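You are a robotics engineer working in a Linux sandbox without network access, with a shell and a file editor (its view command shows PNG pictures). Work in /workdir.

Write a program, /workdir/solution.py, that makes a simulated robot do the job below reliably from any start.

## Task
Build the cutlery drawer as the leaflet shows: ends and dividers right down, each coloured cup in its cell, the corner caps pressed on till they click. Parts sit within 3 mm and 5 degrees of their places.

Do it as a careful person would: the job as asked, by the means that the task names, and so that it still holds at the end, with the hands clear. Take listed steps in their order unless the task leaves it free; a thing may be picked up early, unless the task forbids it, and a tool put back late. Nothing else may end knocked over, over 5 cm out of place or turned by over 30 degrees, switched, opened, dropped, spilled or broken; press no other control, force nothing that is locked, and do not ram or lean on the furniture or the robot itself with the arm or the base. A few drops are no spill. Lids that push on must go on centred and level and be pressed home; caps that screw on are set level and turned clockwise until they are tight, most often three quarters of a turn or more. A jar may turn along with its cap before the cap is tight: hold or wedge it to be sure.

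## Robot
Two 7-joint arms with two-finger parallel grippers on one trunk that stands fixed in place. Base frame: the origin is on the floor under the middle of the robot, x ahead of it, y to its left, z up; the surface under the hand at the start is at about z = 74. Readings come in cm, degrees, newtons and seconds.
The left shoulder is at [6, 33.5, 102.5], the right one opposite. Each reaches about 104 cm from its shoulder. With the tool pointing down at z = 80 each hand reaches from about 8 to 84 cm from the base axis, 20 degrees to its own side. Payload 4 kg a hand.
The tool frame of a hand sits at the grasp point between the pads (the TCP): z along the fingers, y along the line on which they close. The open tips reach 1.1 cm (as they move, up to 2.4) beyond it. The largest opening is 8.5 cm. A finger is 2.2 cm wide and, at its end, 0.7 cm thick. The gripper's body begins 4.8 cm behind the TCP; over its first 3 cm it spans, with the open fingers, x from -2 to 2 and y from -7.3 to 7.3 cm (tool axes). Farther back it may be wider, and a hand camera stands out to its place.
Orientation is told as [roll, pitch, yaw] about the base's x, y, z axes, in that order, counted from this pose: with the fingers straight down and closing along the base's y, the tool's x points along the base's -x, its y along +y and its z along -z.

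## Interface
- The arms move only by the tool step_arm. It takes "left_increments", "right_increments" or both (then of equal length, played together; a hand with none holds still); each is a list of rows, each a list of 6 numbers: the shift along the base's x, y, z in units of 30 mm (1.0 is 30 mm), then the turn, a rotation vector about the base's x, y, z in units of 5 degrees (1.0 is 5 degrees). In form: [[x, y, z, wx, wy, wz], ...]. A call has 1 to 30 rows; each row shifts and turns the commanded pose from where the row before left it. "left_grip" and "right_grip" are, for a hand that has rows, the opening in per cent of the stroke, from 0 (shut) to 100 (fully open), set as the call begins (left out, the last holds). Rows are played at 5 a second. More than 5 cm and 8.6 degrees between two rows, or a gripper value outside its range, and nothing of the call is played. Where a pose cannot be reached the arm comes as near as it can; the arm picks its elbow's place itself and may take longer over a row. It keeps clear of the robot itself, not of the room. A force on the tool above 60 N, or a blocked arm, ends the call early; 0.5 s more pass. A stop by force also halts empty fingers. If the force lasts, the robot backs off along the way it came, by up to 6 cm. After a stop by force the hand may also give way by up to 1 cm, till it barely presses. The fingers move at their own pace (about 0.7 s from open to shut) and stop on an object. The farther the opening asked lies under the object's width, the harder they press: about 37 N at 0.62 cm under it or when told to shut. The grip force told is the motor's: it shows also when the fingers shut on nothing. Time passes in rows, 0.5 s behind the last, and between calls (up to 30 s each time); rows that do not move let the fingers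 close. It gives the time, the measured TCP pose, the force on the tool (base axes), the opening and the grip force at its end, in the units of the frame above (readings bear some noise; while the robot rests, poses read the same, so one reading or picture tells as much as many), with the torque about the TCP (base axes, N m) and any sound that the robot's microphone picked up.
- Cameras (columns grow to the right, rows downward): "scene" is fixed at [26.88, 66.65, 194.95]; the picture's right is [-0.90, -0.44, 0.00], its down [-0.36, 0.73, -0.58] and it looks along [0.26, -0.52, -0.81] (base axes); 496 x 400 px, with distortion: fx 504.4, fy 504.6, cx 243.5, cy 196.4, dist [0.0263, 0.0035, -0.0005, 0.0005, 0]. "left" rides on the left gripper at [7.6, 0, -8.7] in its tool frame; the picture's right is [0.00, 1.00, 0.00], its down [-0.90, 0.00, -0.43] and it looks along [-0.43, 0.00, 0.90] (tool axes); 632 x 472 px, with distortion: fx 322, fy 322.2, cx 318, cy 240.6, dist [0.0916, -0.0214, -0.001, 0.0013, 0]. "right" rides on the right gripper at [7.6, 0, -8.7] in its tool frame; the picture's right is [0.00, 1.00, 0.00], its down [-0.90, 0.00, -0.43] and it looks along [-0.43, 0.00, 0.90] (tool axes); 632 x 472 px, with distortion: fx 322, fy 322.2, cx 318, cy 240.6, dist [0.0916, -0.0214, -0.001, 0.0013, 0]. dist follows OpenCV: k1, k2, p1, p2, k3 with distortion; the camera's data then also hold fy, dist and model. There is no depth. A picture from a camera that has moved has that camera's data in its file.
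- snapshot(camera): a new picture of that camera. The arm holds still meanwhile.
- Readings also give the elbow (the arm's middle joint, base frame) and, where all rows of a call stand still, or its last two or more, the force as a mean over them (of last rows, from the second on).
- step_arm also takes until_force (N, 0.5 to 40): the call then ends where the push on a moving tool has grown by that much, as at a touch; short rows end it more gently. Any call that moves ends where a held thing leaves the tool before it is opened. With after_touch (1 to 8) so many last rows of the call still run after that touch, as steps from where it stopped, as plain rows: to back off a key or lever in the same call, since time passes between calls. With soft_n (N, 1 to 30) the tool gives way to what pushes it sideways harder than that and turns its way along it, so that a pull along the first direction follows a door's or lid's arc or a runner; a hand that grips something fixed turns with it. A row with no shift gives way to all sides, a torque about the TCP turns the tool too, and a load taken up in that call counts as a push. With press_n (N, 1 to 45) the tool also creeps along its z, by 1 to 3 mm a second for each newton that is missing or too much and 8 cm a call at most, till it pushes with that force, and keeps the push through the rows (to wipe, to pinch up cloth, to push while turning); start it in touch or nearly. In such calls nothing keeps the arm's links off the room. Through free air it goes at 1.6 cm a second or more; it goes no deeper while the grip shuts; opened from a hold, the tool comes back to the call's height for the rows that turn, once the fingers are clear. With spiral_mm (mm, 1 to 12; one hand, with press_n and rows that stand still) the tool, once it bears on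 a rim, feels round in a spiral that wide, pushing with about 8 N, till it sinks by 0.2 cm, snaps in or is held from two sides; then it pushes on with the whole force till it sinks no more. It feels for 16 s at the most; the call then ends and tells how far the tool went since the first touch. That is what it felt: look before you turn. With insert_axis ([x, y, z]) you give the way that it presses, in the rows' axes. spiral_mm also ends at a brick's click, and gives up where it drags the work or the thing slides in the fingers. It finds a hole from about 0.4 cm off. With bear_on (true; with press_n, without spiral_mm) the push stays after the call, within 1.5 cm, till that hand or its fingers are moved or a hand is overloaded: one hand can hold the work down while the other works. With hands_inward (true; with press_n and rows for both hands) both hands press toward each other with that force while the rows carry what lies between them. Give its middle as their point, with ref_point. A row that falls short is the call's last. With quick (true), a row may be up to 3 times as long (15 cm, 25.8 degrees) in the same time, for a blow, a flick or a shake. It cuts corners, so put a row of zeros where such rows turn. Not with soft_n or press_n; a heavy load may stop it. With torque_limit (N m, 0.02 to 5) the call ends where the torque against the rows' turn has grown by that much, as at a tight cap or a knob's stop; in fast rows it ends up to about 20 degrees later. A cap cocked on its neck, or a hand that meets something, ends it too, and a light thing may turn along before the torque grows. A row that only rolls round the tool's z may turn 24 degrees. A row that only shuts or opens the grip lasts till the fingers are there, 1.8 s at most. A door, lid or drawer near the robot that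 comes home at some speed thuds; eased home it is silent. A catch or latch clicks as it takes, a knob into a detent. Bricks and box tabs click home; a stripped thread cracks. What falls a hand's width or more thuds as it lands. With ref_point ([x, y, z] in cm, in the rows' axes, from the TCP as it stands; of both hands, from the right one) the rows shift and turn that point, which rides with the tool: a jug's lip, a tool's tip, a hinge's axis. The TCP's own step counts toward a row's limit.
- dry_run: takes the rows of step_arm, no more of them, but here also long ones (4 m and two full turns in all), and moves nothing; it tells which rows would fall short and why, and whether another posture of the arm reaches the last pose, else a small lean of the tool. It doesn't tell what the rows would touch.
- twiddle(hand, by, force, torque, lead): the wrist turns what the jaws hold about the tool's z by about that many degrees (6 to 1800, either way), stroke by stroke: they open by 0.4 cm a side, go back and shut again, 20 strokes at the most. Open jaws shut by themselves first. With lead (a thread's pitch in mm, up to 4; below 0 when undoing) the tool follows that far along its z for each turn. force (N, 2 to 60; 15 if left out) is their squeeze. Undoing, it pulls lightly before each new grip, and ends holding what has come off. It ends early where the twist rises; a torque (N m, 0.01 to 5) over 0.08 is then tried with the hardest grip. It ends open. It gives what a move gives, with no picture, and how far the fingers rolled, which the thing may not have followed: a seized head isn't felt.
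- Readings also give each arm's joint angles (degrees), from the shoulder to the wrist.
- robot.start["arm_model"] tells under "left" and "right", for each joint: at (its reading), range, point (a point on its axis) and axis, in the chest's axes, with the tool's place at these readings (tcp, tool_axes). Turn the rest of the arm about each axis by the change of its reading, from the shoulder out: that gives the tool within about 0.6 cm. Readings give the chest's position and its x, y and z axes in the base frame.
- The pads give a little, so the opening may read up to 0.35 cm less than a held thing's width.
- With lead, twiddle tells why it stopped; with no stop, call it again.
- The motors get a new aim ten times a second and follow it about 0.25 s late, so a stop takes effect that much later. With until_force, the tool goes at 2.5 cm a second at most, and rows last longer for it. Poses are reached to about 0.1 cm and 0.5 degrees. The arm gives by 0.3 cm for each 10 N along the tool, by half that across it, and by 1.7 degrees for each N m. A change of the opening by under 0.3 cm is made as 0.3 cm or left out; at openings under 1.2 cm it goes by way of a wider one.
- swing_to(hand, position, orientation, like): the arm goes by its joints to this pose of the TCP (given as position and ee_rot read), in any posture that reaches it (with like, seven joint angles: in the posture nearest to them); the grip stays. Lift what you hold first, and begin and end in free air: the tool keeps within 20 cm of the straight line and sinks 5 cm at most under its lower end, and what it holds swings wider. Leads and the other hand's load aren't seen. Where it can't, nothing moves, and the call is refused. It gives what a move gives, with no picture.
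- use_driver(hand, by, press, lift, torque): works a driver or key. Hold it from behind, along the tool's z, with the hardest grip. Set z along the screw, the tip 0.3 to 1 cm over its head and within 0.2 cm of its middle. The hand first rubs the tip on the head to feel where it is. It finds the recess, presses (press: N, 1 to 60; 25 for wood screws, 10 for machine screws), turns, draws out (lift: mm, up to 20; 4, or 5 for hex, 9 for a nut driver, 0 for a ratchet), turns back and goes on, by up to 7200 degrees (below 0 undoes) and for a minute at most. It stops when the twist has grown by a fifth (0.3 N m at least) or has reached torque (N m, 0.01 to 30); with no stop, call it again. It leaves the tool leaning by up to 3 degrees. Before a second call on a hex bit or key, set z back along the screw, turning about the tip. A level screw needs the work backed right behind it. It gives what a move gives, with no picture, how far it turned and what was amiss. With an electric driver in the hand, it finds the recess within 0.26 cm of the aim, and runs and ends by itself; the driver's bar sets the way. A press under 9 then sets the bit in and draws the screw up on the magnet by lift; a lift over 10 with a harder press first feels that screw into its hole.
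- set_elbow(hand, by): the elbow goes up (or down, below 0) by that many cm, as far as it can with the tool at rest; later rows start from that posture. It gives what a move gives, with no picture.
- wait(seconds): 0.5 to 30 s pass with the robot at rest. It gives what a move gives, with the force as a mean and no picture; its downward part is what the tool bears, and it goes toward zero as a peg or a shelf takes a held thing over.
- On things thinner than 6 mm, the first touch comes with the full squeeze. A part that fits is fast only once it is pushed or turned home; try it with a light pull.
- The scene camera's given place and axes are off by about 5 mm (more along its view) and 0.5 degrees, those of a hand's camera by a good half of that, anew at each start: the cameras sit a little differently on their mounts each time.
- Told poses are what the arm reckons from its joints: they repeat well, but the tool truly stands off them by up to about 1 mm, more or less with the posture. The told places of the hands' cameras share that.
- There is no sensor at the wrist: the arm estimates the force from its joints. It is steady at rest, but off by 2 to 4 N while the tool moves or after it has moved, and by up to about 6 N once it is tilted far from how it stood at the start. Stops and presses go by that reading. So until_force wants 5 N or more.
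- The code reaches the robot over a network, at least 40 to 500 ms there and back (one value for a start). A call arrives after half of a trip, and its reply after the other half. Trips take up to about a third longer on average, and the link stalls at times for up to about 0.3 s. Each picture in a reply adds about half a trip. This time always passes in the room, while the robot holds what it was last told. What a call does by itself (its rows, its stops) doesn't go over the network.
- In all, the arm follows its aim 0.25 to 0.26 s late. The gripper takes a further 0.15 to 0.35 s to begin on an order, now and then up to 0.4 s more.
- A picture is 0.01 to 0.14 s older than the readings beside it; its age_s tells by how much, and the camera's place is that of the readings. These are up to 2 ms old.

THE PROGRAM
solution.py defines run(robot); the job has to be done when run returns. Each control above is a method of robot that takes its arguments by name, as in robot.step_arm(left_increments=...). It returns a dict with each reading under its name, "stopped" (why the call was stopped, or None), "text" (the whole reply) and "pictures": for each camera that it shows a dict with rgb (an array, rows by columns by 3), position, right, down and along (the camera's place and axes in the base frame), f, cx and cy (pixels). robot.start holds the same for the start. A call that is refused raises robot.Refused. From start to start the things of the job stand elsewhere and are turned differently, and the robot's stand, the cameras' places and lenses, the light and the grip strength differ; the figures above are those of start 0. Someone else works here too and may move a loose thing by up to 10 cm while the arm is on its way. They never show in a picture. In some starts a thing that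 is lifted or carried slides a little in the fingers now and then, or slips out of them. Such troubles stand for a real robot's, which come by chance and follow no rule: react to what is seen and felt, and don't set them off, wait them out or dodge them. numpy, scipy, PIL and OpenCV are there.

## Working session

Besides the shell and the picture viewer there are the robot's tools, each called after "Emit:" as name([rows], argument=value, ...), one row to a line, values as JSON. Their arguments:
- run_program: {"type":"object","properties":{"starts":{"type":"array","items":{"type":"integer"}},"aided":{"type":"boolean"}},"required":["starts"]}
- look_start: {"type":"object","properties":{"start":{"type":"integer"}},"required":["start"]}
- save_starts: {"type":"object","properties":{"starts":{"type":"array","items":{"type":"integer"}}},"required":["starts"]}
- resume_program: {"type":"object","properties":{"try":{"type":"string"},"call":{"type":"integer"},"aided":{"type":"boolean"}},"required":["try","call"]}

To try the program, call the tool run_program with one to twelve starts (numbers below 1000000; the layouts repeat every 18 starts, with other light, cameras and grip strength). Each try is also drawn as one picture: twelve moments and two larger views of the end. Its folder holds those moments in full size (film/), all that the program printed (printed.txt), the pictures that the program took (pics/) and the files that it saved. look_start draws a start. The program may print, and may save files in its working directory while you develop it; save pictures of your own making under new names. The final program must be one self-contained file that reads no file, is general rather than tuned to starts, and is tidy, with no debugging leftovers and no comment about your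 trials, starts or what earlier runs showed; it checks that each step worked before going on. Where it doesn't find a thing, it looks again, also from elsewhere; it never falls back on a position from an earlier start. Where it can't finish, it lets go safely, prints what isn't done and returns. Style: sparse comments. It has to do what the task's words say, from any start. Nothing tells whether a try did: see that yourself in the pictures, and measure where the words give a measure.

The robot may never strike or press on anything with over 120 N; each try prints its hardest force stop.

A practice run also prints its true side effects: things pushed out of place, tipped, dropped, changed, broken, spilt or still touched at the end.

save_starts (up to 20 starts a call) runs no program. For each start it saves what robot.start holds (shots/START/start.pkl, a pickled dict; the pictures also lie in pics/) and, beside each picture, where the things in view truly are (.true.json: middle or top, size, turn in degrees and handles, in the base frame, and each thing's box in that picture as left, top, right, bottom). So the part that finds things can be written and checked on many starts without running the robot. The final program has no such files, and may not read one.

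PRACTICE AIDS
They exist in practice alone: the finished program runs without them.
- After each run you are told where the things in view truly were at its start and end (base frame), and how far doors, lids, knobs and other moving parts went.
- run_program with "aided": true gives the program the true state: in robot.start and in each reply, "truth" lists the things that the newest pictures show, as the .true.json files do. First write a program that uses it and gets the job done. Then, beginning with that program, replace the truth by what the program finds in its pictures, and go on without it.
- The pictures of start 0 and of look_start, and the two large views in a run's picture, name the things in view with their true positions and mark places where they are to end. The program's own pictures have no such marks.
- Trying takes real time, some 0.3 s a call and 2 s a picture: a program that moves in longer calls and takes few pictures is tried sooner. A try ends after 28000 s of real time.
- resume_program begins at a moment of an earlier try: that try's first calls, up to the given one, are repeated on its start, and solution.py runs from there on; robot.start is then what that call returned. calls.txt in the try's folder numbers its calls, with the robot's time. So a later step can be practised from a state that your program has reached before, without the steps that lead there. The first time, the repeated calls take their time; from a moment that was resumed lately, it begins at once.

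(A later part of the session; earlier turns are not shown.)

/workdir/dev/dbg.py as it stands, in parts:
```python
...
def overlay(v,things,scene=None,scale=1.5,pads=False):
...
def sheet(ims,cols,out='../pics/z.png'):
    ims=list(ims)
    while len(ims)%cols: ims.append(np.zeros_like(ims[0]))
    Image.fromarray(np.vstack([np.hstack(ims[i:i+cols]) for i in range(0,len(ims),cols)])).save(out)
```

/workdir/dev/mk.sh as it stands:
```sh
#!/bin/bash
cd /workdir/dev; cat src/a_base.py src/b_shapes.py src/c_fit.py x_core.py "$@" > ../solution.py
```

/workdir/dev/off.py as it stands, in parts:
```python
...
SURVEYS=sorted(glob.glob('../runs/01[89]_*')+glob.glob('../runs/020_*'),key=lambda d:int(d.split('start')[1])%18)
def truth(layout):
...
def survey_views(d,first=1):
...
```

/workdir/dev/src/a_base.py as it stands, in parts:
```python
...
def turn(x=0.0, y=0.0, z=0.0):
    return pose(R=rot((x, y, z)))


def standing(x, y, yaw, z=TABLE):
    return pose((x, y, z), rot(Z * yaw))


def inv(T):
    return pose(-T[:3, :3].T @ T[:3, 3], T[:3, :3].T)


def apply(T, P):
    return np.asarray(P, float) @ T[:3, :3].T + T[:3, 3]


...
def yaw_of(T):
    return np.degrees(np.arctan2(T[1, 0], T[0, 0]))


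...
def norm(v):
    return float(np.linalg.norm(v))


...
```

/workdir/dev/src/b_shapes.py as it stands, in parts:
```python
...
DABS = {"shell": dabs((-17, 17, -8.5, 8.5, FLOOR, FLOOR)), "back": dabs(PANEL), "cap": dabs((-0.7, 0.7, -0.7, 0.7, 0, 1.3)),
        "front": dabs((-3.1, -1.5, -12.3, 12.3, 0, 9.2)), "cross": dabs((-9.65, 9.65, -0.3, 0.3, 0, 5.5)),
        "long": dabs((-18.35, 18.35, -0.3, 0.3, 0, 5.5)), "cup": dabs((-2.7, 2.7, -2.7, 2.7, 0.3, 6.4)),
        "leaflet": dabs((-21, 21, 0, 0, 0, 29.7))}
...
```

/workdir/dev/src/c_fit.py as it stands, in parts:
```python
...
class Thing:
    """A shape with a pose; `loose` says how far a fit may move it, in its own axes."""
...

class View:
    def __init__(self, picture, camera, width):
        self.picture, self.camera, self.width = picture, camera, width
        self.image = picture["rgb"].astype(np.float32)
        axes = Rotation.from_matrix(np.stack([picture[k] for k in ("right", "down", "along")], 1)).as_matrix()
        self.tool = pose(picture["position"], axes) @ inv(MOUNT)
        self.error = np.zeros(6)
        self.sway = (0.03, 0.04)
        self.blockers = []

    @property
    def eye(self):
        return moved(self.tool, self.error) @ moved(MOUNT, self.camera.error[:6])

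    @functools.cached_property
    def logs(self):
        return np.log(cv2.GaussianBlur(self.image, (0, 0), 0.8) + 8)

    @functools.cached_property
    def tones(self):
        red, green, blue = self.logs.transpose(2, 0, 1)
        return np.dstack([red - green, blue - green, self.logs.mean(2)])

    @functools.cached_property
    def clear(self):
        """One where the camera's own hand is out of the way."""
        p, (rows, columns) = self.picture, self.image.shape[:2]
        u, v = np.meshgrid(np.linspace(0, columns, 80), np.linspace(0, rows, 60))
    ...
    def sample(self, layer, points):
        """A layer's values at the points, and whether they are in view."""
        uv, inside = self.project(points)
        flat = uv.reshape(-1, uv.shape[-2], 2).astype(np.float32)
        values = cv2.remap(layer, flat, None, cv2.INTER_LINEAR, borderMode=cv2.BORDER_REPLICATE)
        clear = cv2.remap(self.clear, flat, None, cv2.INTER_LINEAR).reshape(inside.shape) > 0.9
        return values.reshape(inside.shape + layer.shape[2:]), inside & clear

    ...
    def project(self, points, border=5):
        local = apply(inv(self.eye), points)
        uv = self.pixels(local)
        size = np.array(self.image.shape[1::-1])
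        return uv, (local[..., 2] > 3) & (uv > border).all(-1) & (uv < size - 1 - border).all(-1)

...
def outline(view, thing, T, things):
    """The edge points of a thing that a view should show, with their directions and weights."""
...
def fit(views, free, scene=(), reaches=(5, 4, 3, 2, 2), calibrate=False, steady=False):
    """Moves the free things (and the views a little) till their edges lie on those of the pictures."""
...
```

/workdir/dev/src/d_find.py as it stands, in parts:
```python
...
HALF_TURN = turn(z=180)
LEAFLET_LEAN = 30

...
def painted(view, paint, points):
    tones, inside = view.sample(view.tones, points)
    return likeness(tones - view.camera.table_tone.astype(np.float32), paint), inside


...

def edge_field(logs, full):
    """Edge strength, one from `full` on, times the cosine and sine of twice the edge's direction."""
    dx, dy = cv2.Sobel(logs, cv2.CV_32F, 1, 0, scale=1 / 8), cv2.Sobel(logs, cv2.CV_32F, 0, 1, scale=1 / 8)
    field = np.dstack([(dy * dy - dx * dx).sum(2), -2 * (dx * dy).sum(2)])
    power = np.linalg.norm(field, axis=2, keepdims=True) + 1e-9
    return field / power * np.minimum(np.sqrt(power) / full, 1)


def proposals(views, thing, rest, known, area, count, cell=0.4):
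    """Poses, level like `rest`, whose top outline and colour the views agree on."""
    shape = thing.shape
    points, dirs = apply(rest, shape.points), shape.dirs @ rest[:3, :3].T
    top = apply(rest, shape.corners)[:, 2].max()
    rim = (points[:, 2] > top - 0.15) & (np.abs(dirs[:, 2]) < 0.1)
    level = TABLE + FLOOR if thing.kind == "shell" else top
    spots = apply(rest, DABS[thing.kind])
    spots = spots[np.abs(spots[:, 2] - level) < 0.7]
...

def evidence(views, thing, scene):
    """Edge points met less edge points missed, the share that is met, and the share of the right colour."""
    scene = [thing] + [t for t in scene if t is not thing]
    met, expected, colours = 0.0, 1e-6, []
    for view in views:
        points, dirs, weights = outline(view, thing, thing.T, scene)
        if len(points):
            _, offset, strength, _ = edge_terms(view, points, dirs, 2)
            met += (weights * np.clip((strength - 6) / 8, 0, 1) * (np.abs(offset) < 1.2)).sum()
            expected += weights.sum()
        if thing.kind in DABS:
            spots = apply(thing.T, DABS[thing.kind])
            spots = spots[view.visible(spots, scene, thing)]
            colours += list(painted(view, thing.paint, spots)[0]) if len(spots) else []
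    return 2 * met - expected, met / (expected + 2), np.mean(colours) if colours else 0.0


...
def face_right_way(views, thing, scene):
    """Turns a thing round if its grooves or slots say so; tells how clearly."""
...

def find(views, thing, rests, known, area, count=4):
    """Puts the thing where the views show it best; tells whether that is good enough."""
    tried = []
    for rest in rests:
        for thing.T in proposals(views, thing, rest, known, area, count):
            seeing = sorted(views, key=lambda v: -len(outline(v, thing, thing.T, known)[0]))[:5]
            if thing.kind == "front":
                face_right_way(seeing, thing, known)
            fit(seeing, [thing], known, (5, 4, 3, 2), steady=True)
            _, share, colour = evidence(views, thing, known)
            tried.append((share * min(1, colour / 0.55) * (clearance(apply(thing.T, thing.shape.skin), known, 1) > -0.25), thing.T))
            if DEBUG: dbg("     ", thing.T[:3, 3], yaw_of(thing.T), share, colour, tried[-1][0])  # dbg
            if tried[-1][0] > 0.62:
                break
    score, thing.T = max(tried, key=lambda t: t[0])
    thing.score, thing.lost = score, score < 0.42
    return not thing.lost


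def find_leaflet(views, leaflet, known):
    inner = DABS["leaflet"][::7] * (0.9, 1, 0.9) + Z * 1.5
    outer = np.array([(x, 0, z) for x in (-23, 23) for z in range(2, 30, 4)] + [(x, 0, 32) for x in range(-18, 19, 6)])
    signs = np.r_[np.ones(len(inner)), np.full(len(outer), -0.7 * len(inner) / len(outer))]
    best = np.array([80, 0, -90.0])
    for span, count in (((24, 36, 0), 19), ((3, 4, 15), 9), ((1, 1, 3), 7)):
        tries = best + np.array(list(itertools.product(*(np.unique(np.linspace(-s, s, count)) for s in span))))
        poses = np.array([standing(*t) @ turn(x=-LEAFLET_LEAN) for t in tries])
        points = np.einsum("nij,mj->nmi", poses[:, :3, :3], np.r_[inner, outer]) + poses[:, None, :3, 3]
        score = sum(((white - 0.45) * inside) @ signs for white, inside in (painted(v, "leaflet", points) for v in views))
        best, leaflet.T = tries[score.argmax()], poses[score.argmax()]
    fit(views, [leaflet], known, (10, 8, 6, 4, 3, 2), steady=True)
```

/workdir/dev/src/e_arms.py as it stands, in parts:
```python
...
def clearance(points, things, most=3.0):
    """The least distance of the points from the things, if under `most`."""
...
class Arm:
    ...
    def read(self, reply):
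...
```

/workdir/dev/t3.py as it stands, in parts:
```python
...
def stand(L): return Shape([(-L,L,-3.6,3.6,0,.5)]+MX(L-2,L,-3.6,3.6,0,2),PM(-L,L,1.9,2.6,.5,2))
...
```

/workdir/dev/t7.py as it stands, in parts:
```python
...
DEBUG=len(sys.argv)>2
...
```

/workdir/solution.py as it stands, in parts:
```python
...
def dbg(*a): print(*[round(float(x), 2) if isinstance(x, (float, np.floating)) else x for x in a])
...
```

```bash
cd /workdir/dev; cat src/e_arms.py e8.py off.py t7.py dbg.py dbghead.py
```

```text
# ---------------------------------------------------------------- the arms

SHOULDER = {"left": np.array([6.0, 33.5, 102.5]), "right": np.array([6.0, -33.5, 102.5])}
SIDE = {"left": 1, "right": -1}
UPPER_ARM, FOREARM, WRIST, STRETCH, OPEN = 42.08, 31.43, 30.95, 72.6, 8.5
HAND_BALLS = np.array([(0, 3, -1, 3), (0, -3, -1, 3), (0, 3, -6, 4), (0, -3, -6, 4), (0, 0, -11, 5.5), (7.5, 0, -10, 4),
                       (-5, 0, -10, 3.5), (0, 0, -18, 5.5), (6, 0, -16, 4.5), (0, 0, -25, 5.5), (0, 0, -31, 6.5)])


class Trouble(Exception):
    pass


def tool_pose(p, twist=0.0, swing=(0, 0, 0)):
    return pose(p, rot(swing) @ rot(Z * twist) @ DOWN)


def twist_and_swing(T):
    axis = np.array([T[1, 2], -T[0, 2], 0.0])
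    swing = axis / max(norm(axis), 1e-9) * np.degrees(np.arccos(np.clip(-T[2, 2], -1, 1)))
    return yaw_of(rot(-swing) @ T[:3, :3] @ DOWN), swing


def viewing(target, heading, elevation, distance, roll=0.0):
    """The tool pose whose camera has the target just clear of the fingers."""
    R = rot(Z * heading) @ rot(Y * (elevation - 64.5)) @ DOWN @ MOUNT[:3, :3] @ rot(Z * roll)
    return pose(np.asarray(target) + distance * (0.17 * R[:, 1] - R[:, 2]), R) @ inv(MOUNT)


def raised(T, height):
    return shift(z=height) @ T


def posture(hand, T):
    """With the elbow up: the shoulder-wrist distance, the wrist's bend, its roll from the stop, and the elbow."""
    span = T[:3, 3] - WRIST * T[:3, 2] - SHOULDER[hand]
    length = norm(span)
    along = min(UPPER_ARM - 0.1, (UPPER_ARM ** 2 - FOREARM ** 2 + length ** 2) / (2 * length))
    up = Z - span * span[2] / length ** 2
    elbow = span * along / length + up / norm(up) * np.sqrt(UPPER_ARM ** 2 - along ** 2)
    back = (elbow - span) @ T[:3, :3] / norm(elbow - span)
    return length, np.degrees(np.arccos(-back[2])), np.degrees(np.arctan2(back[1], back[0])) % 360, SHOULDER[hand] + elbow


def strain(hand, T):
    """How awkward a pose is for an arm; infinite where it is out of reach."""
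    length, bend, roll, _ = posture(hand, T)
    spare = 180 - abs(roll - 180)
    if not 26 < length < STRETCH or not 10 < bend < 112 or spare < 16:
        return np.inf
    return (max(0, length - 68) / 3) ** 2 + (max(0, 35 - bend) / 12) ** 2 + (max(0, 70 - spare) / 35) ** 2


def within_reach(hand, T):
    span = T[:3, 3] - WRIST * T[:3, 2] - SHOULDER[hand]
    excess = norm(span[:2]) - np.sqrt(max(STRETCH ** 2 - span[2] ** 2, 0))
    return shift(*(-span[:2] / norm(span[:2]) * max(excess, 0))) @ T


def balls(hand, T, elbow=None):
    """An arm as spheres: x, y, z and radius."""
    elbow = posture(hand, T)[3] if elbow is None else elbow
    links = np.r_[np.linspace(T[:3, 3] - WRIST * T[:3, 2], elbow, 5)[1:], np.linspace(elbow, SHOULDER[hand], 5)[1:]]
    return np.r_[np.c_[apply(T, HAND_BALLS[:, :3]), HAND_BALLS[:, 3]], np.c_[links, np.full(len(links), 6.0)]]


def ball_gap(A, B):
    return (np.linalg.norm(A[:, None, :3] - B[:, :3], axis=2) - A[:, 3:] - B[:, 3]).min()


def clearance(points, things, most=3.0):
    """The least distance of the points from the things, if under `most`."""
    for thing in things:
        shape, corners = thing.shape, apply(thing.T, thing.shape.corners)
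        near = points[points[:, 2] < corners[:, 2].max() + most]
        near = apply(inv(thing.T), near[((near > corners.min(0) - most) & (near < corners.max(0) + most)).all(1)])
        near = near[((near > shape.lo - most) & (near < shape.hi + most)).all(1)]
        if len(near):
            most = min(most, shape.distance(near).min())
        if most <= 0:
            break
    return most


def between(A, B, step, angle=8.0):
    change = gap(A, B)
    count = int(max(norm(change[:3]) / step, norm(change[3:]) / angle)) + 1
    return [moved(A, change * (i + 1) / count) for i in range(count)]


class Arm:
    """One arm, its camera and what it holds. Every move starts from the measured pose."""

    def __init__(self, robot, hand, things):
        self.robot, self.hand, self.things = robot, hand, things
        self.camera, self.mate, self.load, self.hold = Camera(), None, None, None
        self.read(robot.start)

    def read(self, reply):
        hand = self.hand
        turned = Rotation.from_euler("xyz", reply[hand + "_ee_rot"], degrees=True).as_matrix()
        self.put(pose(reply[hand + "_position"], turned @ DOWN))
        self.width, self.force = reply[hand + "_width"], np.array(reply[hand + "_contact_force"])
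        self.roll = 180 - SIDE[hand] * reply[hand + "_joint angles"][6]
        self.elbow = np.array(reply[hand + "_elbow"])
        self.heard = str(reply.get("heard", ""))

    def put(self, T):
        self.T = T
        if self.load:
            self.load.T = T @ inv(self.hold)

    def play(self, poses, width=None, **options):
        """Runs through the poses; tells whether something stopped the arm."""
        steps = [gap(A, B) for A, B in zip([self.T] + poses, poses)]
        rows = [[float(v) for v in np.r_[s[:3] / 3, s[3:] / 5]] for s in steps]
        if width is not None:
            options[self.hand + "_grip"] = float(np.clip(width / OPEN * 100, 0, 100))
        held = self.width
        for first in range(0, len(rows), 30):
            reply = self.robot.step_arm(**{self.hand + "_increments": rows[first:first + 30]}, **options)
            self.read(reply)
            self.mate.read(reply)
            if reply["stopped"] or self.heard: dbg("   ", self.hand, reply["clock"], str(reply["stopped"])[:110], self.heard, self.force)  # dbg
            if self.load and width is None and self.width < held - 0.35:
                lost, self.load = self.load, None
                lost.lost = True
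                raise Trouble(f"the {lost.name} slipped out")
            if reply["stopped"]:
                return True
            if norm(gap(self.T, poses[min(first + 30, len(rows)) - 1])[:3]) > 3:
                dbg("    short", [l for l in reply["text"].split("\n") if "row" in l], reply[self.hand + "_joint angles"])  # dbg
                break
        return False

    def line(self, goal, step=2.0, rest=1, **options):
        return self.play(between(self.T, goal, step) + [goal] * rest, **options)

    def grip(self, width):
        self.play([self.T] * 2, width)

    def look(self):
        picture = self.robot.snapshot(camera=self.hand)["pictures"][self.hand]
        view = View(picture, self.camera, self.width)
        view.blockers = [(hand_shape(round(self.mate.width, 1)), self.mate.T, 0.3)]
        self.put(view.tool)
        return view

    def obstacles(self):
        return [t for t in self.things if t is not self.load and not t.lost]

    def room(self, poses, width):
        """How near the hand and its load come to the things, the table and the other arm."""
        local = hand_shape(round(width, 1)).skin
        if self.load:
            local = np.r_[local, apply(inv(self.hold), self.load.shape.skin[::3])]
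        points = np.vstack([apply(T, local) for T in poses])
        mate = balls(self.mate.hand, self.mate.T, self.mate.elbow)
        apart = min(ball_gap(balls(self.hand, T), mate) for T in poses) - 1.5
        if self.load:
            apart = min(apart, ball_gap(np.c_[points[::7], np.zeros(len(points[::7]))], mate[:len(HAND_BALLS)]))
        return min(clearance(points, self.obstacles()), points[:, 2].min() - TABLE, apart)

    def route(self, goal, width):
        """Up, across and down, as low as is safe, with the wrist turning the way its stop allows."""
        (twist, swing), (last_twist, last_swing) = twist_and_swing(self.T), twist_and_swing(goal)
        spin = last_twist - twist
        spin += 360 * round((posture(self.hand, goal)[2] - self.roll - spin) / 360)
        start, end = self.T[:3, 3], goal[:3, 3]
        near_ends = min(self.room([self.T], width), self.room([goal], width), 1.2) - 0.3
        for lift, inward in ((0, 0), (3, 0), (7, 0), (3, 10), (12, 0), (8, 10), (18, 0), (14, 12), (8, 22), (24, 8)):
            ends = np.array([start, end])
            ends[:, 2] = np.maximum(ends[:, 2], min(start[2], end[2]) + lift) if lift < 4 else max(start[2], end[2]) + lift - 3
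            count = int(max((norm(ends[1] - ends[0]) + 2 * inward) / 4, (abs(spin) + norm(last_swing - swing)) / 8)) + 1
            across = [tool_pose(ends[0] + (ends[1] - ends[0]) * s - X * inward * np.sin(np.pi * s), twist + spin * s,
                                swing + (last_swing - swing) * s) for s in np.linspace(0, 1, count + 1)]
            across = [within_reach(self.hand, T) for T in across]
            up, down = between(self.T, across[0], 3), between(across[-1], goal, 3)
            if self.room(across[1:-1] or across, width) > min(2.0, near_ends + 2 * lift) and self.room(up + down, width) > near_ends:
                smooth = [T for A, B in zip(across, across[1:]) for T in between(A, B, 4.8, 8.5)]
                return (up + up[-1:]) * (lift > 0) + smooth + ([across[-1]] + down) * (lift > 0) + [goal]
        return None

    def travel(self, goal, width=None):
        for _ in range(3):
            path = self.route(goal, max(self.width, width or 0))
            if path is None and not self.mate.load and not self.mate.parked():
                self.mate.park()
                path = self.route(goal, max(self.width, width or 0))
            if path is None:
                raise Trouble(f"the {self.hand} hand has no free way")
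            if self.play(between(self.T, path[0], 4.8, 8.5) + path[1:], width) and not self.load:
                self.line(raised(self.T, 3))
            miss = gap(self.T, goal)
            if norm(miss[:3]) < 1.0 and norm(miss[3:]) < 3:
                return
            dbg("    travel miss", self.hand, miss, self.roll, posture(self.hand, goal)[:3])  # dbg
        raise Trouble(f"the {self.hand} hand does not get there")

    def parked(self):
        return norm(self.T[:3, 3] - (30, 58 * SIDE[self.hand], 106)) < 2

    def park(self):
        if not self.parked():
            spot = np.array([30, 58 * SIDE[self.hand], 106])
            goal = tool_pose(spot, 45 * SIDE[self.hand] + np.clip(self.roll, 70, 290))
            path = self.route(goal, self.width)
            self.play(between(self.T, path[0], 4.8, 8.5) + path[1:] if path else between(self.T, raised(self.T, 8), 3))


def run(robot):
    things=[]
    arms={h:Arm(robot,h,things) for h in HANDS}
    arms['left'].mate,arms['right'].mate=arms['right'],arms['left']
    arms['right'].park()
    for h in HANDS:
        a=arms[h]; s=SIDE[h]
        for tgt,heading,el,d in (((64,s*12,78),s*15,58,44),((54,s*36,76),s*75,66,42),((62,s*30,76),180,88,43),((60,s*12,78),-s*90,60,44)):
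            G=viewing(tgt,heading,el,d); a.travel(G,OPEN); a.look()
        a.park()
# offline helpers: exec the sources, load survey data with truth
import os
os.environ['OMP_NUM_THREADS']='1'; os.environ['OPENBLAS_NUM_THREADS']='1'
import glob
exec(''.join(open(f).read() for f in ['src/a_base.py','dbghead.py']+sorted(glob.glob('src/[b-z]_*.py'))))
exec(open('dbg.py').read())
cv2.setNumThreads(1)
KIND={'drawer shell':'shell','drawer back':'back','cutlery drawer front':'front','cross divider':'cross','long divider':'long','drawer cup':'cup','corner cap':'cap','long stand':'long stand','short stand':'short stand'}
SURVEYS=sorted(glob.glob('../runs/01[89]_*')+glob.glob('../runs/020_*'),key=lambda d:int(d.split('start')[1])%18)
def truth(layout):
    th={}
    for f in sorted(glob.glob(f'../shots/{layout}/pics/*.true.json')):
        for t in json.load(open(f))['things']: th[(t['name'],tuple(t['centre']))]=t
    out=[]
    for a in th.values():
        k=KIND[a['name']]; T=standing(a['centre'][0],a['centre'][1],a['yaw'],a['foot_top_z'][0])
        if k=='front': T=T@shift(2.9)
        out.append(Thing(k,k,T))
    return out
def survey_views(d,first=1):
    cams={h:Camera() for h in HANDS}; vs=[]
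    for f in sorted(glob.glob(d+'/pics/*.png')):
        h=f.split('_')[-1][:-4]
        if h=='scene' or int(os.path.basename(f)[:3])<first: continue
        vs.append(View(loadpic(f),cams[h],8.5)); vs[-1].file=f
        if not cams[h].error.any(): find_pads(vs[-1]); fit(vs[-1:],[],reaches=(3,2),calibrate=True)
    return vs[:8] if first else vs[:10]
exec(open('off.py').read())
DEBUG=len(sys.argv)>2
AREA=((18,102),(-74,66))
for L in eval(sys.argv[1]):
    t0=time.time(); vs=survey_views(SURVEYS[L]); W=truth(L); learn_table(vs); known=[]; out=[]
    for name,kind,z in [('shell','shell',0),('front','front',0),('teal','cup',0),('yellow','cup',0),('red','cup',0),('long','long',.5),('long','long',.5),('cross','cross',.5),('cross','cross',.5),('back','back',0)]+[('cap','cap',0)]*4:
        t=Thing(name,kind,None,paint=name); t1=time.time()
        ok=find(vs,t,[shift(z=TABLE+z)],known,AREA)
        m=face_right_way(vs,t,known) if kind in('shell','front','back','long') else 0
        w=min((w for w in W if w.kind==kind),key=lambda w:norm(w.T[:3,3]-t.T[:3,3]))
        e=norm(w.T[:3,3]-t.T[:3,3]); ye=wrap(yaw_of(w.T)-yaw_of(t.T),{'cup':90,'cross':180,'cap':0.01}.get(kind,360))
        out.append(f"{name[:3]} {t.score:.2f}"+(f"/{m:.0f}" if m else '')+(f" !!{e:.1f},{ye:.0f}" if e>0.4 or abs(ye)>2.5 else ''))
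        if ok: known.append(t)
        if kind=='shell': fit(vs,known,reaches=(4,3,2),calibrate=True)
    lf=Thing('leaflet','leaflet',None,loose=(2,2,1,5,.5,5)); find_leaflet(vs,lf,known)
    print(L,' '.join(out),'| LF',lf.T[:3,3],round(yaw_of(lf.T),1),round(tilt_of(lf.T),1),round(lf.match,2),'t',round(time.time()-t0),flush=True)
    pickle.dump((known,lf,[v.camera.error for v in (vs[0],vs[-1])]),open(f'/tmp/found{L}.pkl','wb'))
import glob,pickle,os,json,sys,time
from PIL import Image
from geo import loadpic
np.set_printoptions(precision=3,suppress=True,linewidth=170)
def overlay(v,things,scene=None,scale=1.5,pads=False):
    im=cv2.resize(v.picture['rgb'],None,fx=scale,fy=scale,interpolation=cv2.INTER_CUBIC)
    for t in list(things)+[Thing('p','pads',moved(v.tool,v.error))]*pads:
        P,D,W=outline(v,t,t.T,scene or things)
        if len(P)<1: continue
        G,r,g,s=edge_terms(v,P,D,2); u=v.project(P)[0]
        for a,rr,gg,w in zip(u,r,g,W):
            if w<0.25: continue
            col=(0,0,255) if gg<12 else (0,255,0) if abs(rr)<0.7 else (255,0,0)
            cv2.circle(im,tuple(np.round(((a+.5)*scale-.5)*8).astype(int)),7,col,-1,cv2.LINE_AA,3)
    return np.ascontiguousarray(im[::-1,::-1])
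def sheet(ims,cols,out='../pics/z.png'):
    ims=list(ims)
    while len(ims)%cols: ims.append(np.zeros_like(ims[0]))
    Image.fromarray(np.vstack([np.hstack(ims[i:i+cols]) for i in range(0,len(ims),cols)])).save(out)
np.set_printoptions(precision=2, suppress=True, linewidth=200)
def dbg(*a): print(*[round(float(x), 2) if isinstance(x, (float, np.floating)) else x for x in a])
DEBUG = False
```

View /workdir/start0/pics/000_scene.png

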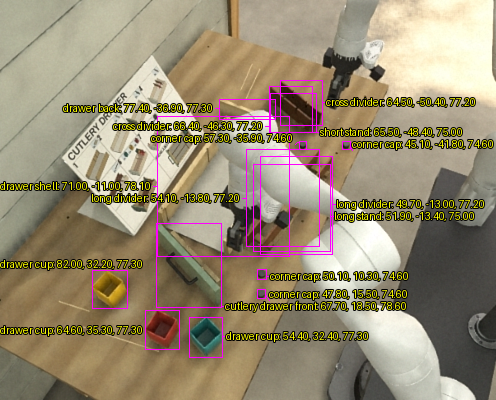

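```bash
cd /workdir/dev; cat mont.py geo.py; ls ../runs ../runs/018_*/pics | head -60; python3 mont.py ../pics/z.png 3 $(ls ../runs/018_*18/pics/*left.png ../runs/018_*18/pics/*right.png 2>/dev/null | head -0) 2>/dev/null; python3 - <<'E'
exec(open('off.py').read())
print(SURVEYS)
E
```

```text
import sys,glob,os,numpy as np,cv2
from PIL import Image
def mont(files,out,cols=3,rot=True,scale=1.0,crop=None):
    ims=[]
    for f in files:
        im=Image.open(f).convert('RGB')
        if crop: im=im.crop(crop)
        if rot and 'scene' not in f: im=im.rotate(180)
        if not crop: im=im.resize((int(632*scale),int(472*scale)),Image.LANCZOS)
        else: im=im.resize((int(im.width*scale),int(im.height*scale)),Image.LANCZOS)
        a=np.array(im); cv2.putText(a,os.path.basename(f)[:-4],(5,a.shape[0]-8),0,0.6,(255,0,0),2); ims.append(a)
    while len(ims)%cols: ims.append(np.zeros_like(ims[0]))
    Image.fromarray(np.vstack([np.hstack(ims[i:i+cols]) for i in range(0,len(ims),cols)])).save(out)
if __name__=='__main__':
    mont(sys.argv[3:],sys.argv[1],int(sys.argv[2]))
import numpy as np, cv2, json, pickle
from PIL import Image
def loadpic(path):
    p=json.load(open(path.replace('.png','.json')))
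    for k in ('position','right','down','along','dist'): p[k]=np.array(p[k],float)
    p['rgb']=np.array(Image.open(path).convert('RGB'))
    return p
def K(p): return np.array([[p['f'],0,p['cx']],[0,p['fy'],p['cy']],[0,0,1.]])
def rays(p,uv):
    uv=np.asarray(uv,float).reshape(-1,1,2)
    n=cv2.undistortPoints(uv,K(p),p['dist']).reshape(-1,2)
    return n[:,:1]*p['right']+n[:,1:]*p['down']+p['along']
def onz(p,uv,z):
    d=rays(p,uv); t=(z-p['position'][2])/d[:,2]
    return p['position']+d*t[:,None]
def proj(p,P):
    P=np.asarray(P,float).reshape(-1,3)-p['position']
    c=np.stack([P@p['right'],P@p['down'],P@p['along']],1)
    uv,_=cv2.projectPoints(c,np.zeros(3),np.zeros(3),K(p),p['dist'])
    return uv.reshape(-1,2)
../runs:
002_start1
003_start0
004_start8
005_start8
006_start8
007_start8
008_start8
009_start8
010_start8
011_start8
012_start8
013_start8
014_start8
015_start8
016_start8
018_start0
018_start3
019_start19
019_start20
019_start22
019_start23
019_start24
019_start25
019_start26
019_start27
020_start28
020_start29
020_start30
020_start31
020_start32
020_start33
020_start34
020_start35

../runs/018_start0/pics:
000_left.json
000_left.png
000_right.json
000_right.png
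000_scene.json
000_scene.png
004_left.json
004_left.png
006_left.json
006_left.png
009_left.json
009_left.png
011_left.json
011_left.png
015_right.json
015_right.png
018_right.json
018_right.png
020_right.json
020_right.png
023_right.json
023_right.png

../runs/018_start3/pics:
['../runs/018_start0', '../runs/019_start19', '../runs/019_start20', '../runs/018_start3', '../runs/019_start22', '../runs/019_start23', '../runs/019_start24', '../runs/019_start25', '../runs/019_start26', '../runs/019_start27', '../runs/020_start28', '../runs/020_start29', '../runs/020_start30', '../runs/020_start31', '../runs/020_start32', '../runs/020_start33', '../runs/020_start34', '../runs/020_start35']
```

```bash
cd /workdir/dev; cat > t8.py <<'E'
exec(open('off.py').read())
L=int(sys.argv[1]); vs=survey_views(SURVEYS[L]); W=truth(L)
fit(vs,W,calibrate=True)
for w in W: print(w.name,w.T[:3,3],round(yaw_of(w.T),1),round(w.match,2),w.seen)
sheet([overlay(v,W,scale=1) for v in vs],3)
E
python3 t8.py 0
```

```text
shell [ 70.955 -10.905  74.033] -90.4 0.87 2403
back [ 77.373 -36.882  73.985] -92.2 0.91 461
front [66.51  15.961 73.989] -112.4 0.89 1299
cross [ 66.431 -46.288  74.499] -24.9 0.86 379
long [ 49.615 -12.998  74.491] -99.5 0.81 581
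cross [ 64.527 -50.357  74.48 ] -24.9 0.71 390
long [ 54.054 -13.742  74.483] -99.6 0.89 619
cup [64.586 35.462 74.003] -90.3 0.83 237
cup [81.957 32.376 74.028] -98.4 0.99 336
cup [54.309 32.495 73.998] -110.3 0.84 262
cap [47.727 15.579 74.001] 176.0 0.98 121
cap [50.026 10.371 74.004] 158.9 0.96 163
cap [ 57.257 -35.859  73.996] 11.9 0.99 117
cap [ 45.104 -41.745  74.   ] 97.9 0.93 137
long stand [ 51.778 -13.483  73.984] -99.6 0.72 684
short stand [ 65.6   -48.448  74.002] -25.0 0.66 244
```

View /workdir/pics/z.png

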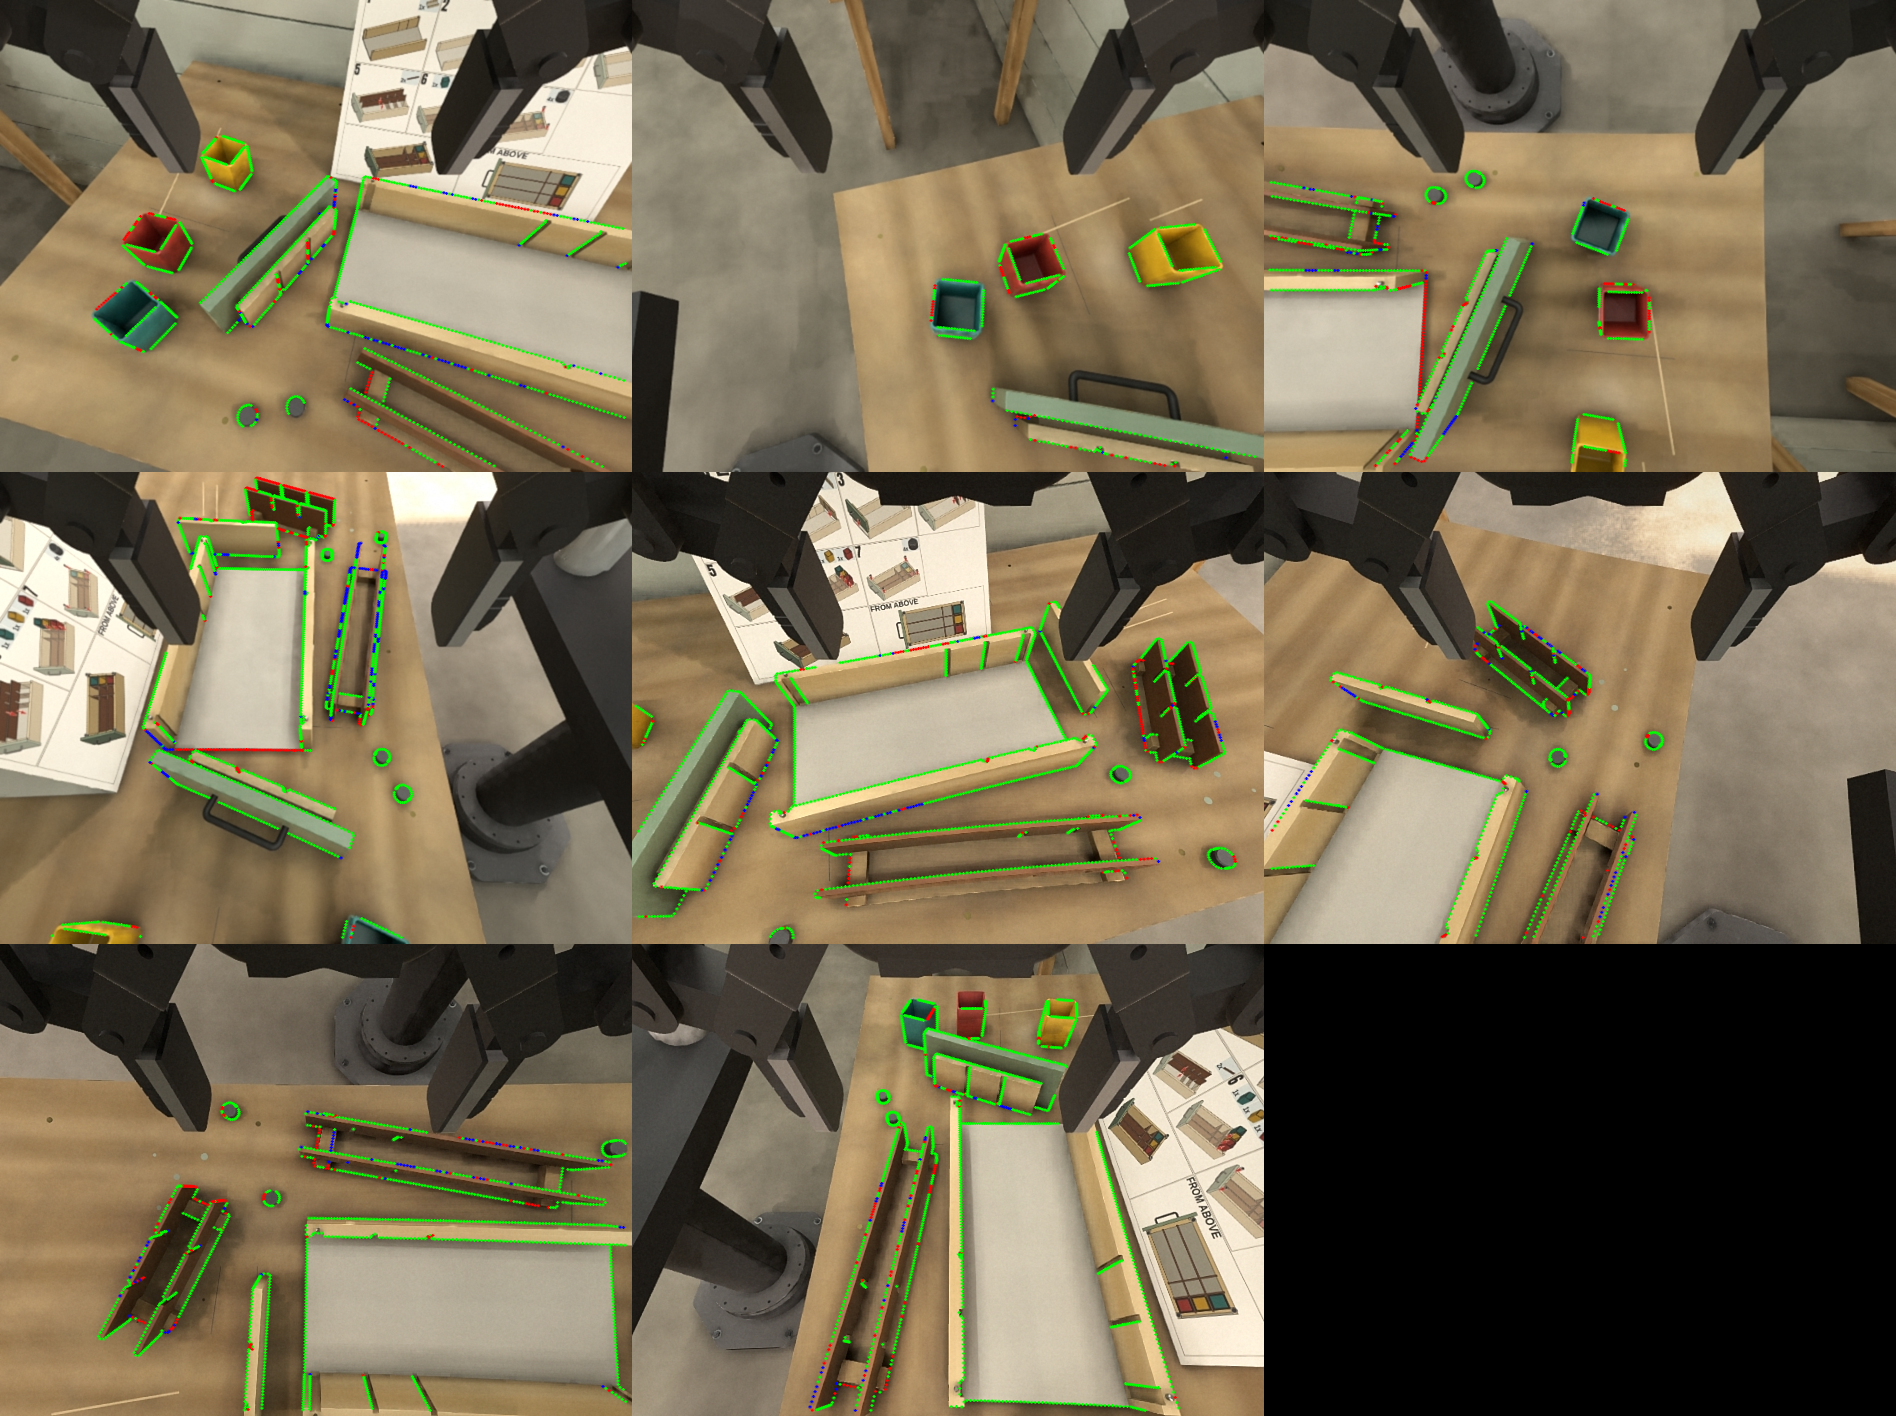

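```bash
cd /workdir/dev; python3 - <<'E'
s=open('src/d_find.py').read()
s=s.replace('''def evidence(views''','''def feel_around(views, thing, scene, spans, cell=0.2):
    """Slides and turns a thing on the level, within the spans, to where its outline meets the most edges."""
    radius = np.linalg.norm(thing.shape.corners[:, :2], axis=1).max()
    steps = (cell, cell, np.degrees(1.3 * cell / radius))
    tries = np.array(list(itertools.product(*(np.arange(-int(s / d), int(s / d) + 1) * d for s, d in zip(spans, steps)))))
    level = standing(*thing.T[:2, 3], yaw_of(thing.T), 0)
    motions = np.array([level @ standing(*t, 0) @ inv(level) for t in tries])
    score = -1e-3 * (tries[:, :2] ** 2).sum(1)
    for view in views:
        points, dirs, weights = outline(view, thing, thing.T, [thing] + [t for t in scene if t is not thing])
        every = len(points) // 120 + 1
        if len(points):
            points, dirs, weights = points[::every], dirs[::every], weights[::every] * every
            along = view.project(points + 0.01 * dirs)[0] - view.project(points)[0]
            twice = 2 * np.arctan2(along[:, 1], along[:, 0])
            field, inside = view.sample(view.edges, points @ motions[:, :3, :3].transpose(0, 2, 1) + motions[:, None, :3, 3])
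            score = score + ((field[..., 0] * np.cos(twice) + field[..., 1] * np.sin(twice)) * inside) @ weights
    thing.T = motions[score.argmax()] @ thing.T


def evidence(views''')
a=s.index('def edge_field'); b=s.index('def proposals')
ef=s[a:b]; s=s[:a]+s[b:]
a=s.index('def find(views'); 
s=s[:a]+'''def find(views, thing, rests, known, area, count=4):
    """Puts the thing where the views show it best; tells whether that is good enough."""
    tried = []
    for rest in rests:
        for thing.T in proposals(views, thing, rest, known, area, count):
            seeing = sorted(views, key=lambda v: -len(outline(v, thing, thing.T, known)[0]))[:6]
            if thing.kind == "front":
                face_right_way(seeing, thing, known)
            feel_around(seeing, thing, known, (1.0, 0.8, 0 if thing.kind == "cap" else 40 / thing.shape.hi[:2].max()))
            fit(seeing, [thing], known, (3, 2), steady=True)
            if thing.kind in ONE_WAY:
                face_right_way(seeing, thing, known)
            fit(seeing, [thing], known, (3, 2), steady=True)
            _, share, colour = evidence(views, thing, known)
            tried.append((share * min(1, colour / 0.55) * (clearance(apply(thing.T, thing.shape.skin), known, 1) > -0.25), thing.T))
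            if DEBUG: dbg("     ", thing.T[:3, 3], yaw_of(thing.T), share, colour, tried[-1][0])  # dbg
            if tried[-1][0] > 0.62:
                break
    score, thing.T = max(tried, key=lambda t: t[0])
    thing.score, thing.lost = score, score < 0.42
    return not thing.lost


def find_stand(views, stand, dividers, known):
    """A stand has its two slots under its dividers."""
    poses = [standing(*apply(d.T, Y * side)[:2], yaw_of(d.T)) for d in dividers for side in (2.25, -2.25)]
    votes = [evidence(views, stand, known)[0] + 200 * sum(norm(T[:3, 3] - stand.T[:3, 3]) < 1.5 for T in poses) for stand.T in poses]
    stand.T = poses[int(np.argmax(votes))]


def find_leaflet(views, leaflet, shell, known):
    """The leaflet leans behind the shell."""
    inner = DABS["leaflet"][::7] * (0.9, 0, 0.7) + Z * 8
    outer = np.array([(x, 0, z) for x in (-23, 23) for z in range(6, 30, 3)] + [(x, 0, 32) for x in range(-18, 19, 6)])
    signs = np.r_[np.ones(len(inner)), np.full(len(outer), -0.7 * len(inner) / len(outer))]
    best = np.r_[shell.T[:2, 3] + (21, 0), -90]
    for span, count in (((9, 18, 20), 9), ((2, 3, 5), 7), ((0.8, 0.8, 2), 5)):
        tries = best + np.array(list(itertools.product(*(np.linspace(-s, s, count) for s in span))))
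        poses = np.array([standing(*t) @ turn(x=-LEAFLET_LEAN) for t in tries])
        points = np.r_[inner, outer] @ poses[:, :3, :3].transpose(0, 2, 1) + poses[:, None, :3, 3]
        score = sum(((white - 0.45) * inside) @ signs for white, inside in (painted(v, "leaflet", points) for v in views))
        best, leaflet.T = tries[score.argmax()], poses[score.argmax()]
    fit(views, [leaflet], known, (10, 8, 6, 4, 3, 2), steady=True)
'''
s=s.replace('LEAFLET_LEAN = 30','ONE_WAY = ("shell", "front", "back", "long")\nLEAFLET_LEAN = 30')
open('src/d_find.py','w').write(s)
s=open('src/c_fit.py').read()
s=s.replace('class View:',ef+'class View:')
s=s.replace('''    @functools.cached_property
    def clear''','''    @functools.cached_property
    def edges(self):
        return cv2.GaussianBlur(edge_field(self.logs, 0.1), (0, 0), 0.7)

    @functools.cached_property
    def clear''')
open('src/c_fit.py','w').write(s)
s=open('t7.py').read()
s=s.replace("find_leaflet(vs,lf,known)","find_leaflet(vs,lf,known[0],known)")
s=s.replace("    lf=Thing","""    for k,sk in (('long','long stand'),('cross','short stand')):
        st=Thing(sk,sk,None); find_stand(vs,st,[t for t in known if t.kind==k],known); known.append(st)
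        w=[w for w in W if w.kind==sk][0]; e=norm(w.T[:3,3]-st.T[:3,3])
        if e>0.4: out.append(f'!!{sk} {e:.1f}')
    lf=Thing""")
s=s.replace("'| LF',lf.T[:3,3]","'| LF',lf.T[:3,3]-known[0].T[:3,3]")
open('t7.py','w').write(s)
E
(python3 t7.py "range(0,18,2)" > /tmp/a.txt 2>&1 &  python3 t7.py "range(1,18,2)" > /tmp/b.txt 2>&1; wait); cat /tmp/a.txt /tmp/b.txt
```

```text
0 she 0.66/366 fro 0.88/606 tea 0.83 yel 0.91 red 0.74 lon 0.91/59 lon 0.65/16 !!0.6,-0 cro 0.69 cro 0.85 bac 0.92/85 cap 0.97 cap 0.97 cap 0.93 cap 0.95 | LF [12.815  5.666 -0.43 ] -87.4 23.3 0.27 t 19
2 she 0.70/281 fro 0.74/524 tea 0.69 yel 0.83 red 0.77 lon 0.73/79 lon 0.57/19 !!0.6,0 cro 0.67 cro 0.86 bac 0.95/135 cap 0.88 cap 0.75 cap 0.45 !!37.2,0 cap 0.94 !!long stand 0.6 | LF [19.67  -2.349  1.206] -88.5 29.2 0.65 t 20
4 she 0.89/474 fro 0.83/724 tea 0.81 yel 0.91 red 0.86 lon 0.81/78 lon 0.80/85 cro 0.73 cro 0.81 bac 0.92/164 cap 0.92 cap 0.97 cap 0.94 cap 0.51 !!44.6,0 | LF [14.366  5.828 -0.338] -83.1 30.2 0.2 t 17
6 she 0.76/353 fro 0.92/631 tea 0.75 yel 0.87 red 0.78 lon 0.92/57 lon 0.70/5 !!1.1,-0 cro 0.79 cro 0.90 bac 0.94/175 cap 0.96 cap 0.94 cap 0.96 cap 0.97 | LF [16.073 -7.399  0.231] -92.2 20.4 0.21 t 17
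8 she 0.90/337 fro 0.88/766 tea 0.83 yel 0.92 red 0.80 lon 0.65/20 lon 0.90/72 cro 0.78 cro 0.80 bac 0.95/88 cap 0.97 cap 0.98 cap 0.96 cap 0.95 | LF [13.118 -3.278  0.56 ] -84.0 28.3 0.28 t 17
10 she 0.58/244 fro 0.90/726 tea 0.83 yel 0.92 red 0.78 lon 0.71/4 !!0.5,-0 lon 0.50/17 !!1.0,180 cro 0.82 !!43.7,-83 cro 0.78 bac 0.91/105 cap 0.92 cap 0.97 cap 0.98 cap 0.97 !!long stand 0.5 | LF [13.328 -4.491 -2.267] -106.2 17.5 0.08 t 19
12 she 0.70/308 fro 0.93/583 tea 0.82 yel 0.96 red 0.82 lon 0.85/57 lon 0.73/22 !!0.6,180 cro 0.84 cro 0.82 bac 0.96/104 cap 0.96 cap 0.98 cap 0.97 cap 0.94 !!long stand 0.5 | LF [14.137  1.374 -1.028] -83.9 23.3 0.19 t 18
14 she 0.91/418 fro 0.95/714 tea 0.77 yel 0.92 red 0.81 lon 0.87/59 lon 0.71/17 !!0.7,-0 cro 0.89 cro 0.78 bac 0.92/151 cap 0.98 cap 0.98 cap 0.96 cap 0.97 | LF [14.02   0.565 -2.147] -90.5 32.2 0.3 t 18
16 she 0.76/311 fro 0.85/766 tea 0.72 yel 0.84 red 0.79 lon 0.60/3 !!0.7,-180 lon 0.49/14 !!3.4,-0 cro 0.78 cro 0.82 bac 0.94/72 cap 0.95 cap 0.94 cap 0.98 cap 0.96 !!long stand 0.7 | LF [10.458  8.169  0.609] -83.9 36.6 0.15 t 20
1 she 0.66/295 fro 0.90/640 tea 0.75 yel 0.91 red 0.72 lon 0.62/12 !!0.6,-180 lon 0.64/22 !!0.6,0 cro 0.70 cro 0.78 bac 0.92/107 cap 0.86 cap 0.84 cap 0.95 cap 0.97 !!long stand 0.6 | LF [11.642  9.282  0.224] -90.2 38.0 0.16 t 20
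3 she 0.84/484 fro 0.94/996 tea 0.73 yel 0.92 red 0.87 lon 0.66/9 !!0.5,-0 lon 0.90/107 cro 0.87 cro 0.68 !!0.5,-0 bac 0.96/120 cap 0.98 cap 0.97 cap 0.93 cap 0.94 !!long stand 0.5 | LF [13.548  8.281 -0.508] -97.4 27.6 0.09 t 18
5 she 0.91/358 fro 0.95/769 tea 0.76 yel 0.90 red 0.80 lon 0.90/76 lon 0.86/83 cro 0.74 cro 0.88 bac 0.93/72 cap 0.97 cap 0.96 cap 0.96 cap 0.48 !!45.2,-0 | LF [19.076  3.596  0.235] -86.0 27.5 0.2 t 18
7 she 0.90/353 fro 0.94/431 tea 0.82 !!0.2,-3 yel 0.91 red 0.79 lon 0.63/40 lon 0.54/27 cro 0.76 cro 0.86 bac 0.90/122 cap 0.93 cap 0.95 cap 0.96 cap 0.51 !!47.9,0 | LF [14.167  3.268  0.386] -91.9 37.4 0.17 t 18
9 she 0.74/336 fro 0.92/760 tea 0.79 yel 0.82 red 0.77 lon 0.56/11 !!0.6,-0 lon 0.55/18 !!0.8,-0 cro 0.84 cro 0.72 bac 0.93/155 cap 0.97 cap 0.98 cap 0.96 cap 0.97 !!long stand 0.6 | LF [11.074  0.496 -0.79 ] -112.0 27.9 0.14 t 18
11 she 0.66/255 fro 0.91/629 tea 0.81 !!0.1,-3 yel 0.87 red 0.67 lon 0.64/30 !!0.8,-0 lon 0.80/46 cro 0.66 cro 0.77 bac 0.88/141 cap 0.97 cap 0.98 cap 0.95 cap 0.96 !!long stand 0.9 | LF [15.022  9.546 -2.49 ] -98.7 26.7 0.34 t 16
13 she 0.87/455 fro 0.92/1116 tea 0.85 yel 0.92 red 0.81 lon 0.88/62 lon 0.76/32 cro 0.84 cro 0.65 !!0.7,0 bac 0.94/106 cap 0.93 cap 0.95 cap 0.98 cap 0.91 | LF [15.987  9.972 -0.726] -76.4 20.1 0.13 t 18
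15 she 0.86/300 fro 0.94/909 tea 0.74 yel 0.86 red 0.83 lon 0.92/51 lon 0.69/23 !!0.5,180 cro 0.72 cro 0.86 bac 0.92/130 cap 0.93 cap 0.98 cap 0.96 cap 0.97 | LF [14.464 -1.893 -2.178] -89.2 41.2 0.27 t 17
17 she 0.79/322 fro 0.93/977 tea 0.82 yel 0.94 red 0.89 lon 0.93/50 lon 0.60/11 !!3.4,-180 cro 0.71 cro 0.87 bac 0.94/139 cap 0.96 cap 0.97 cap 0.97 cap 0.57 !!38.3,-0 | LF [13.385 -7.478  0.75 ] -82.0 25.8 0.36 t 18
```

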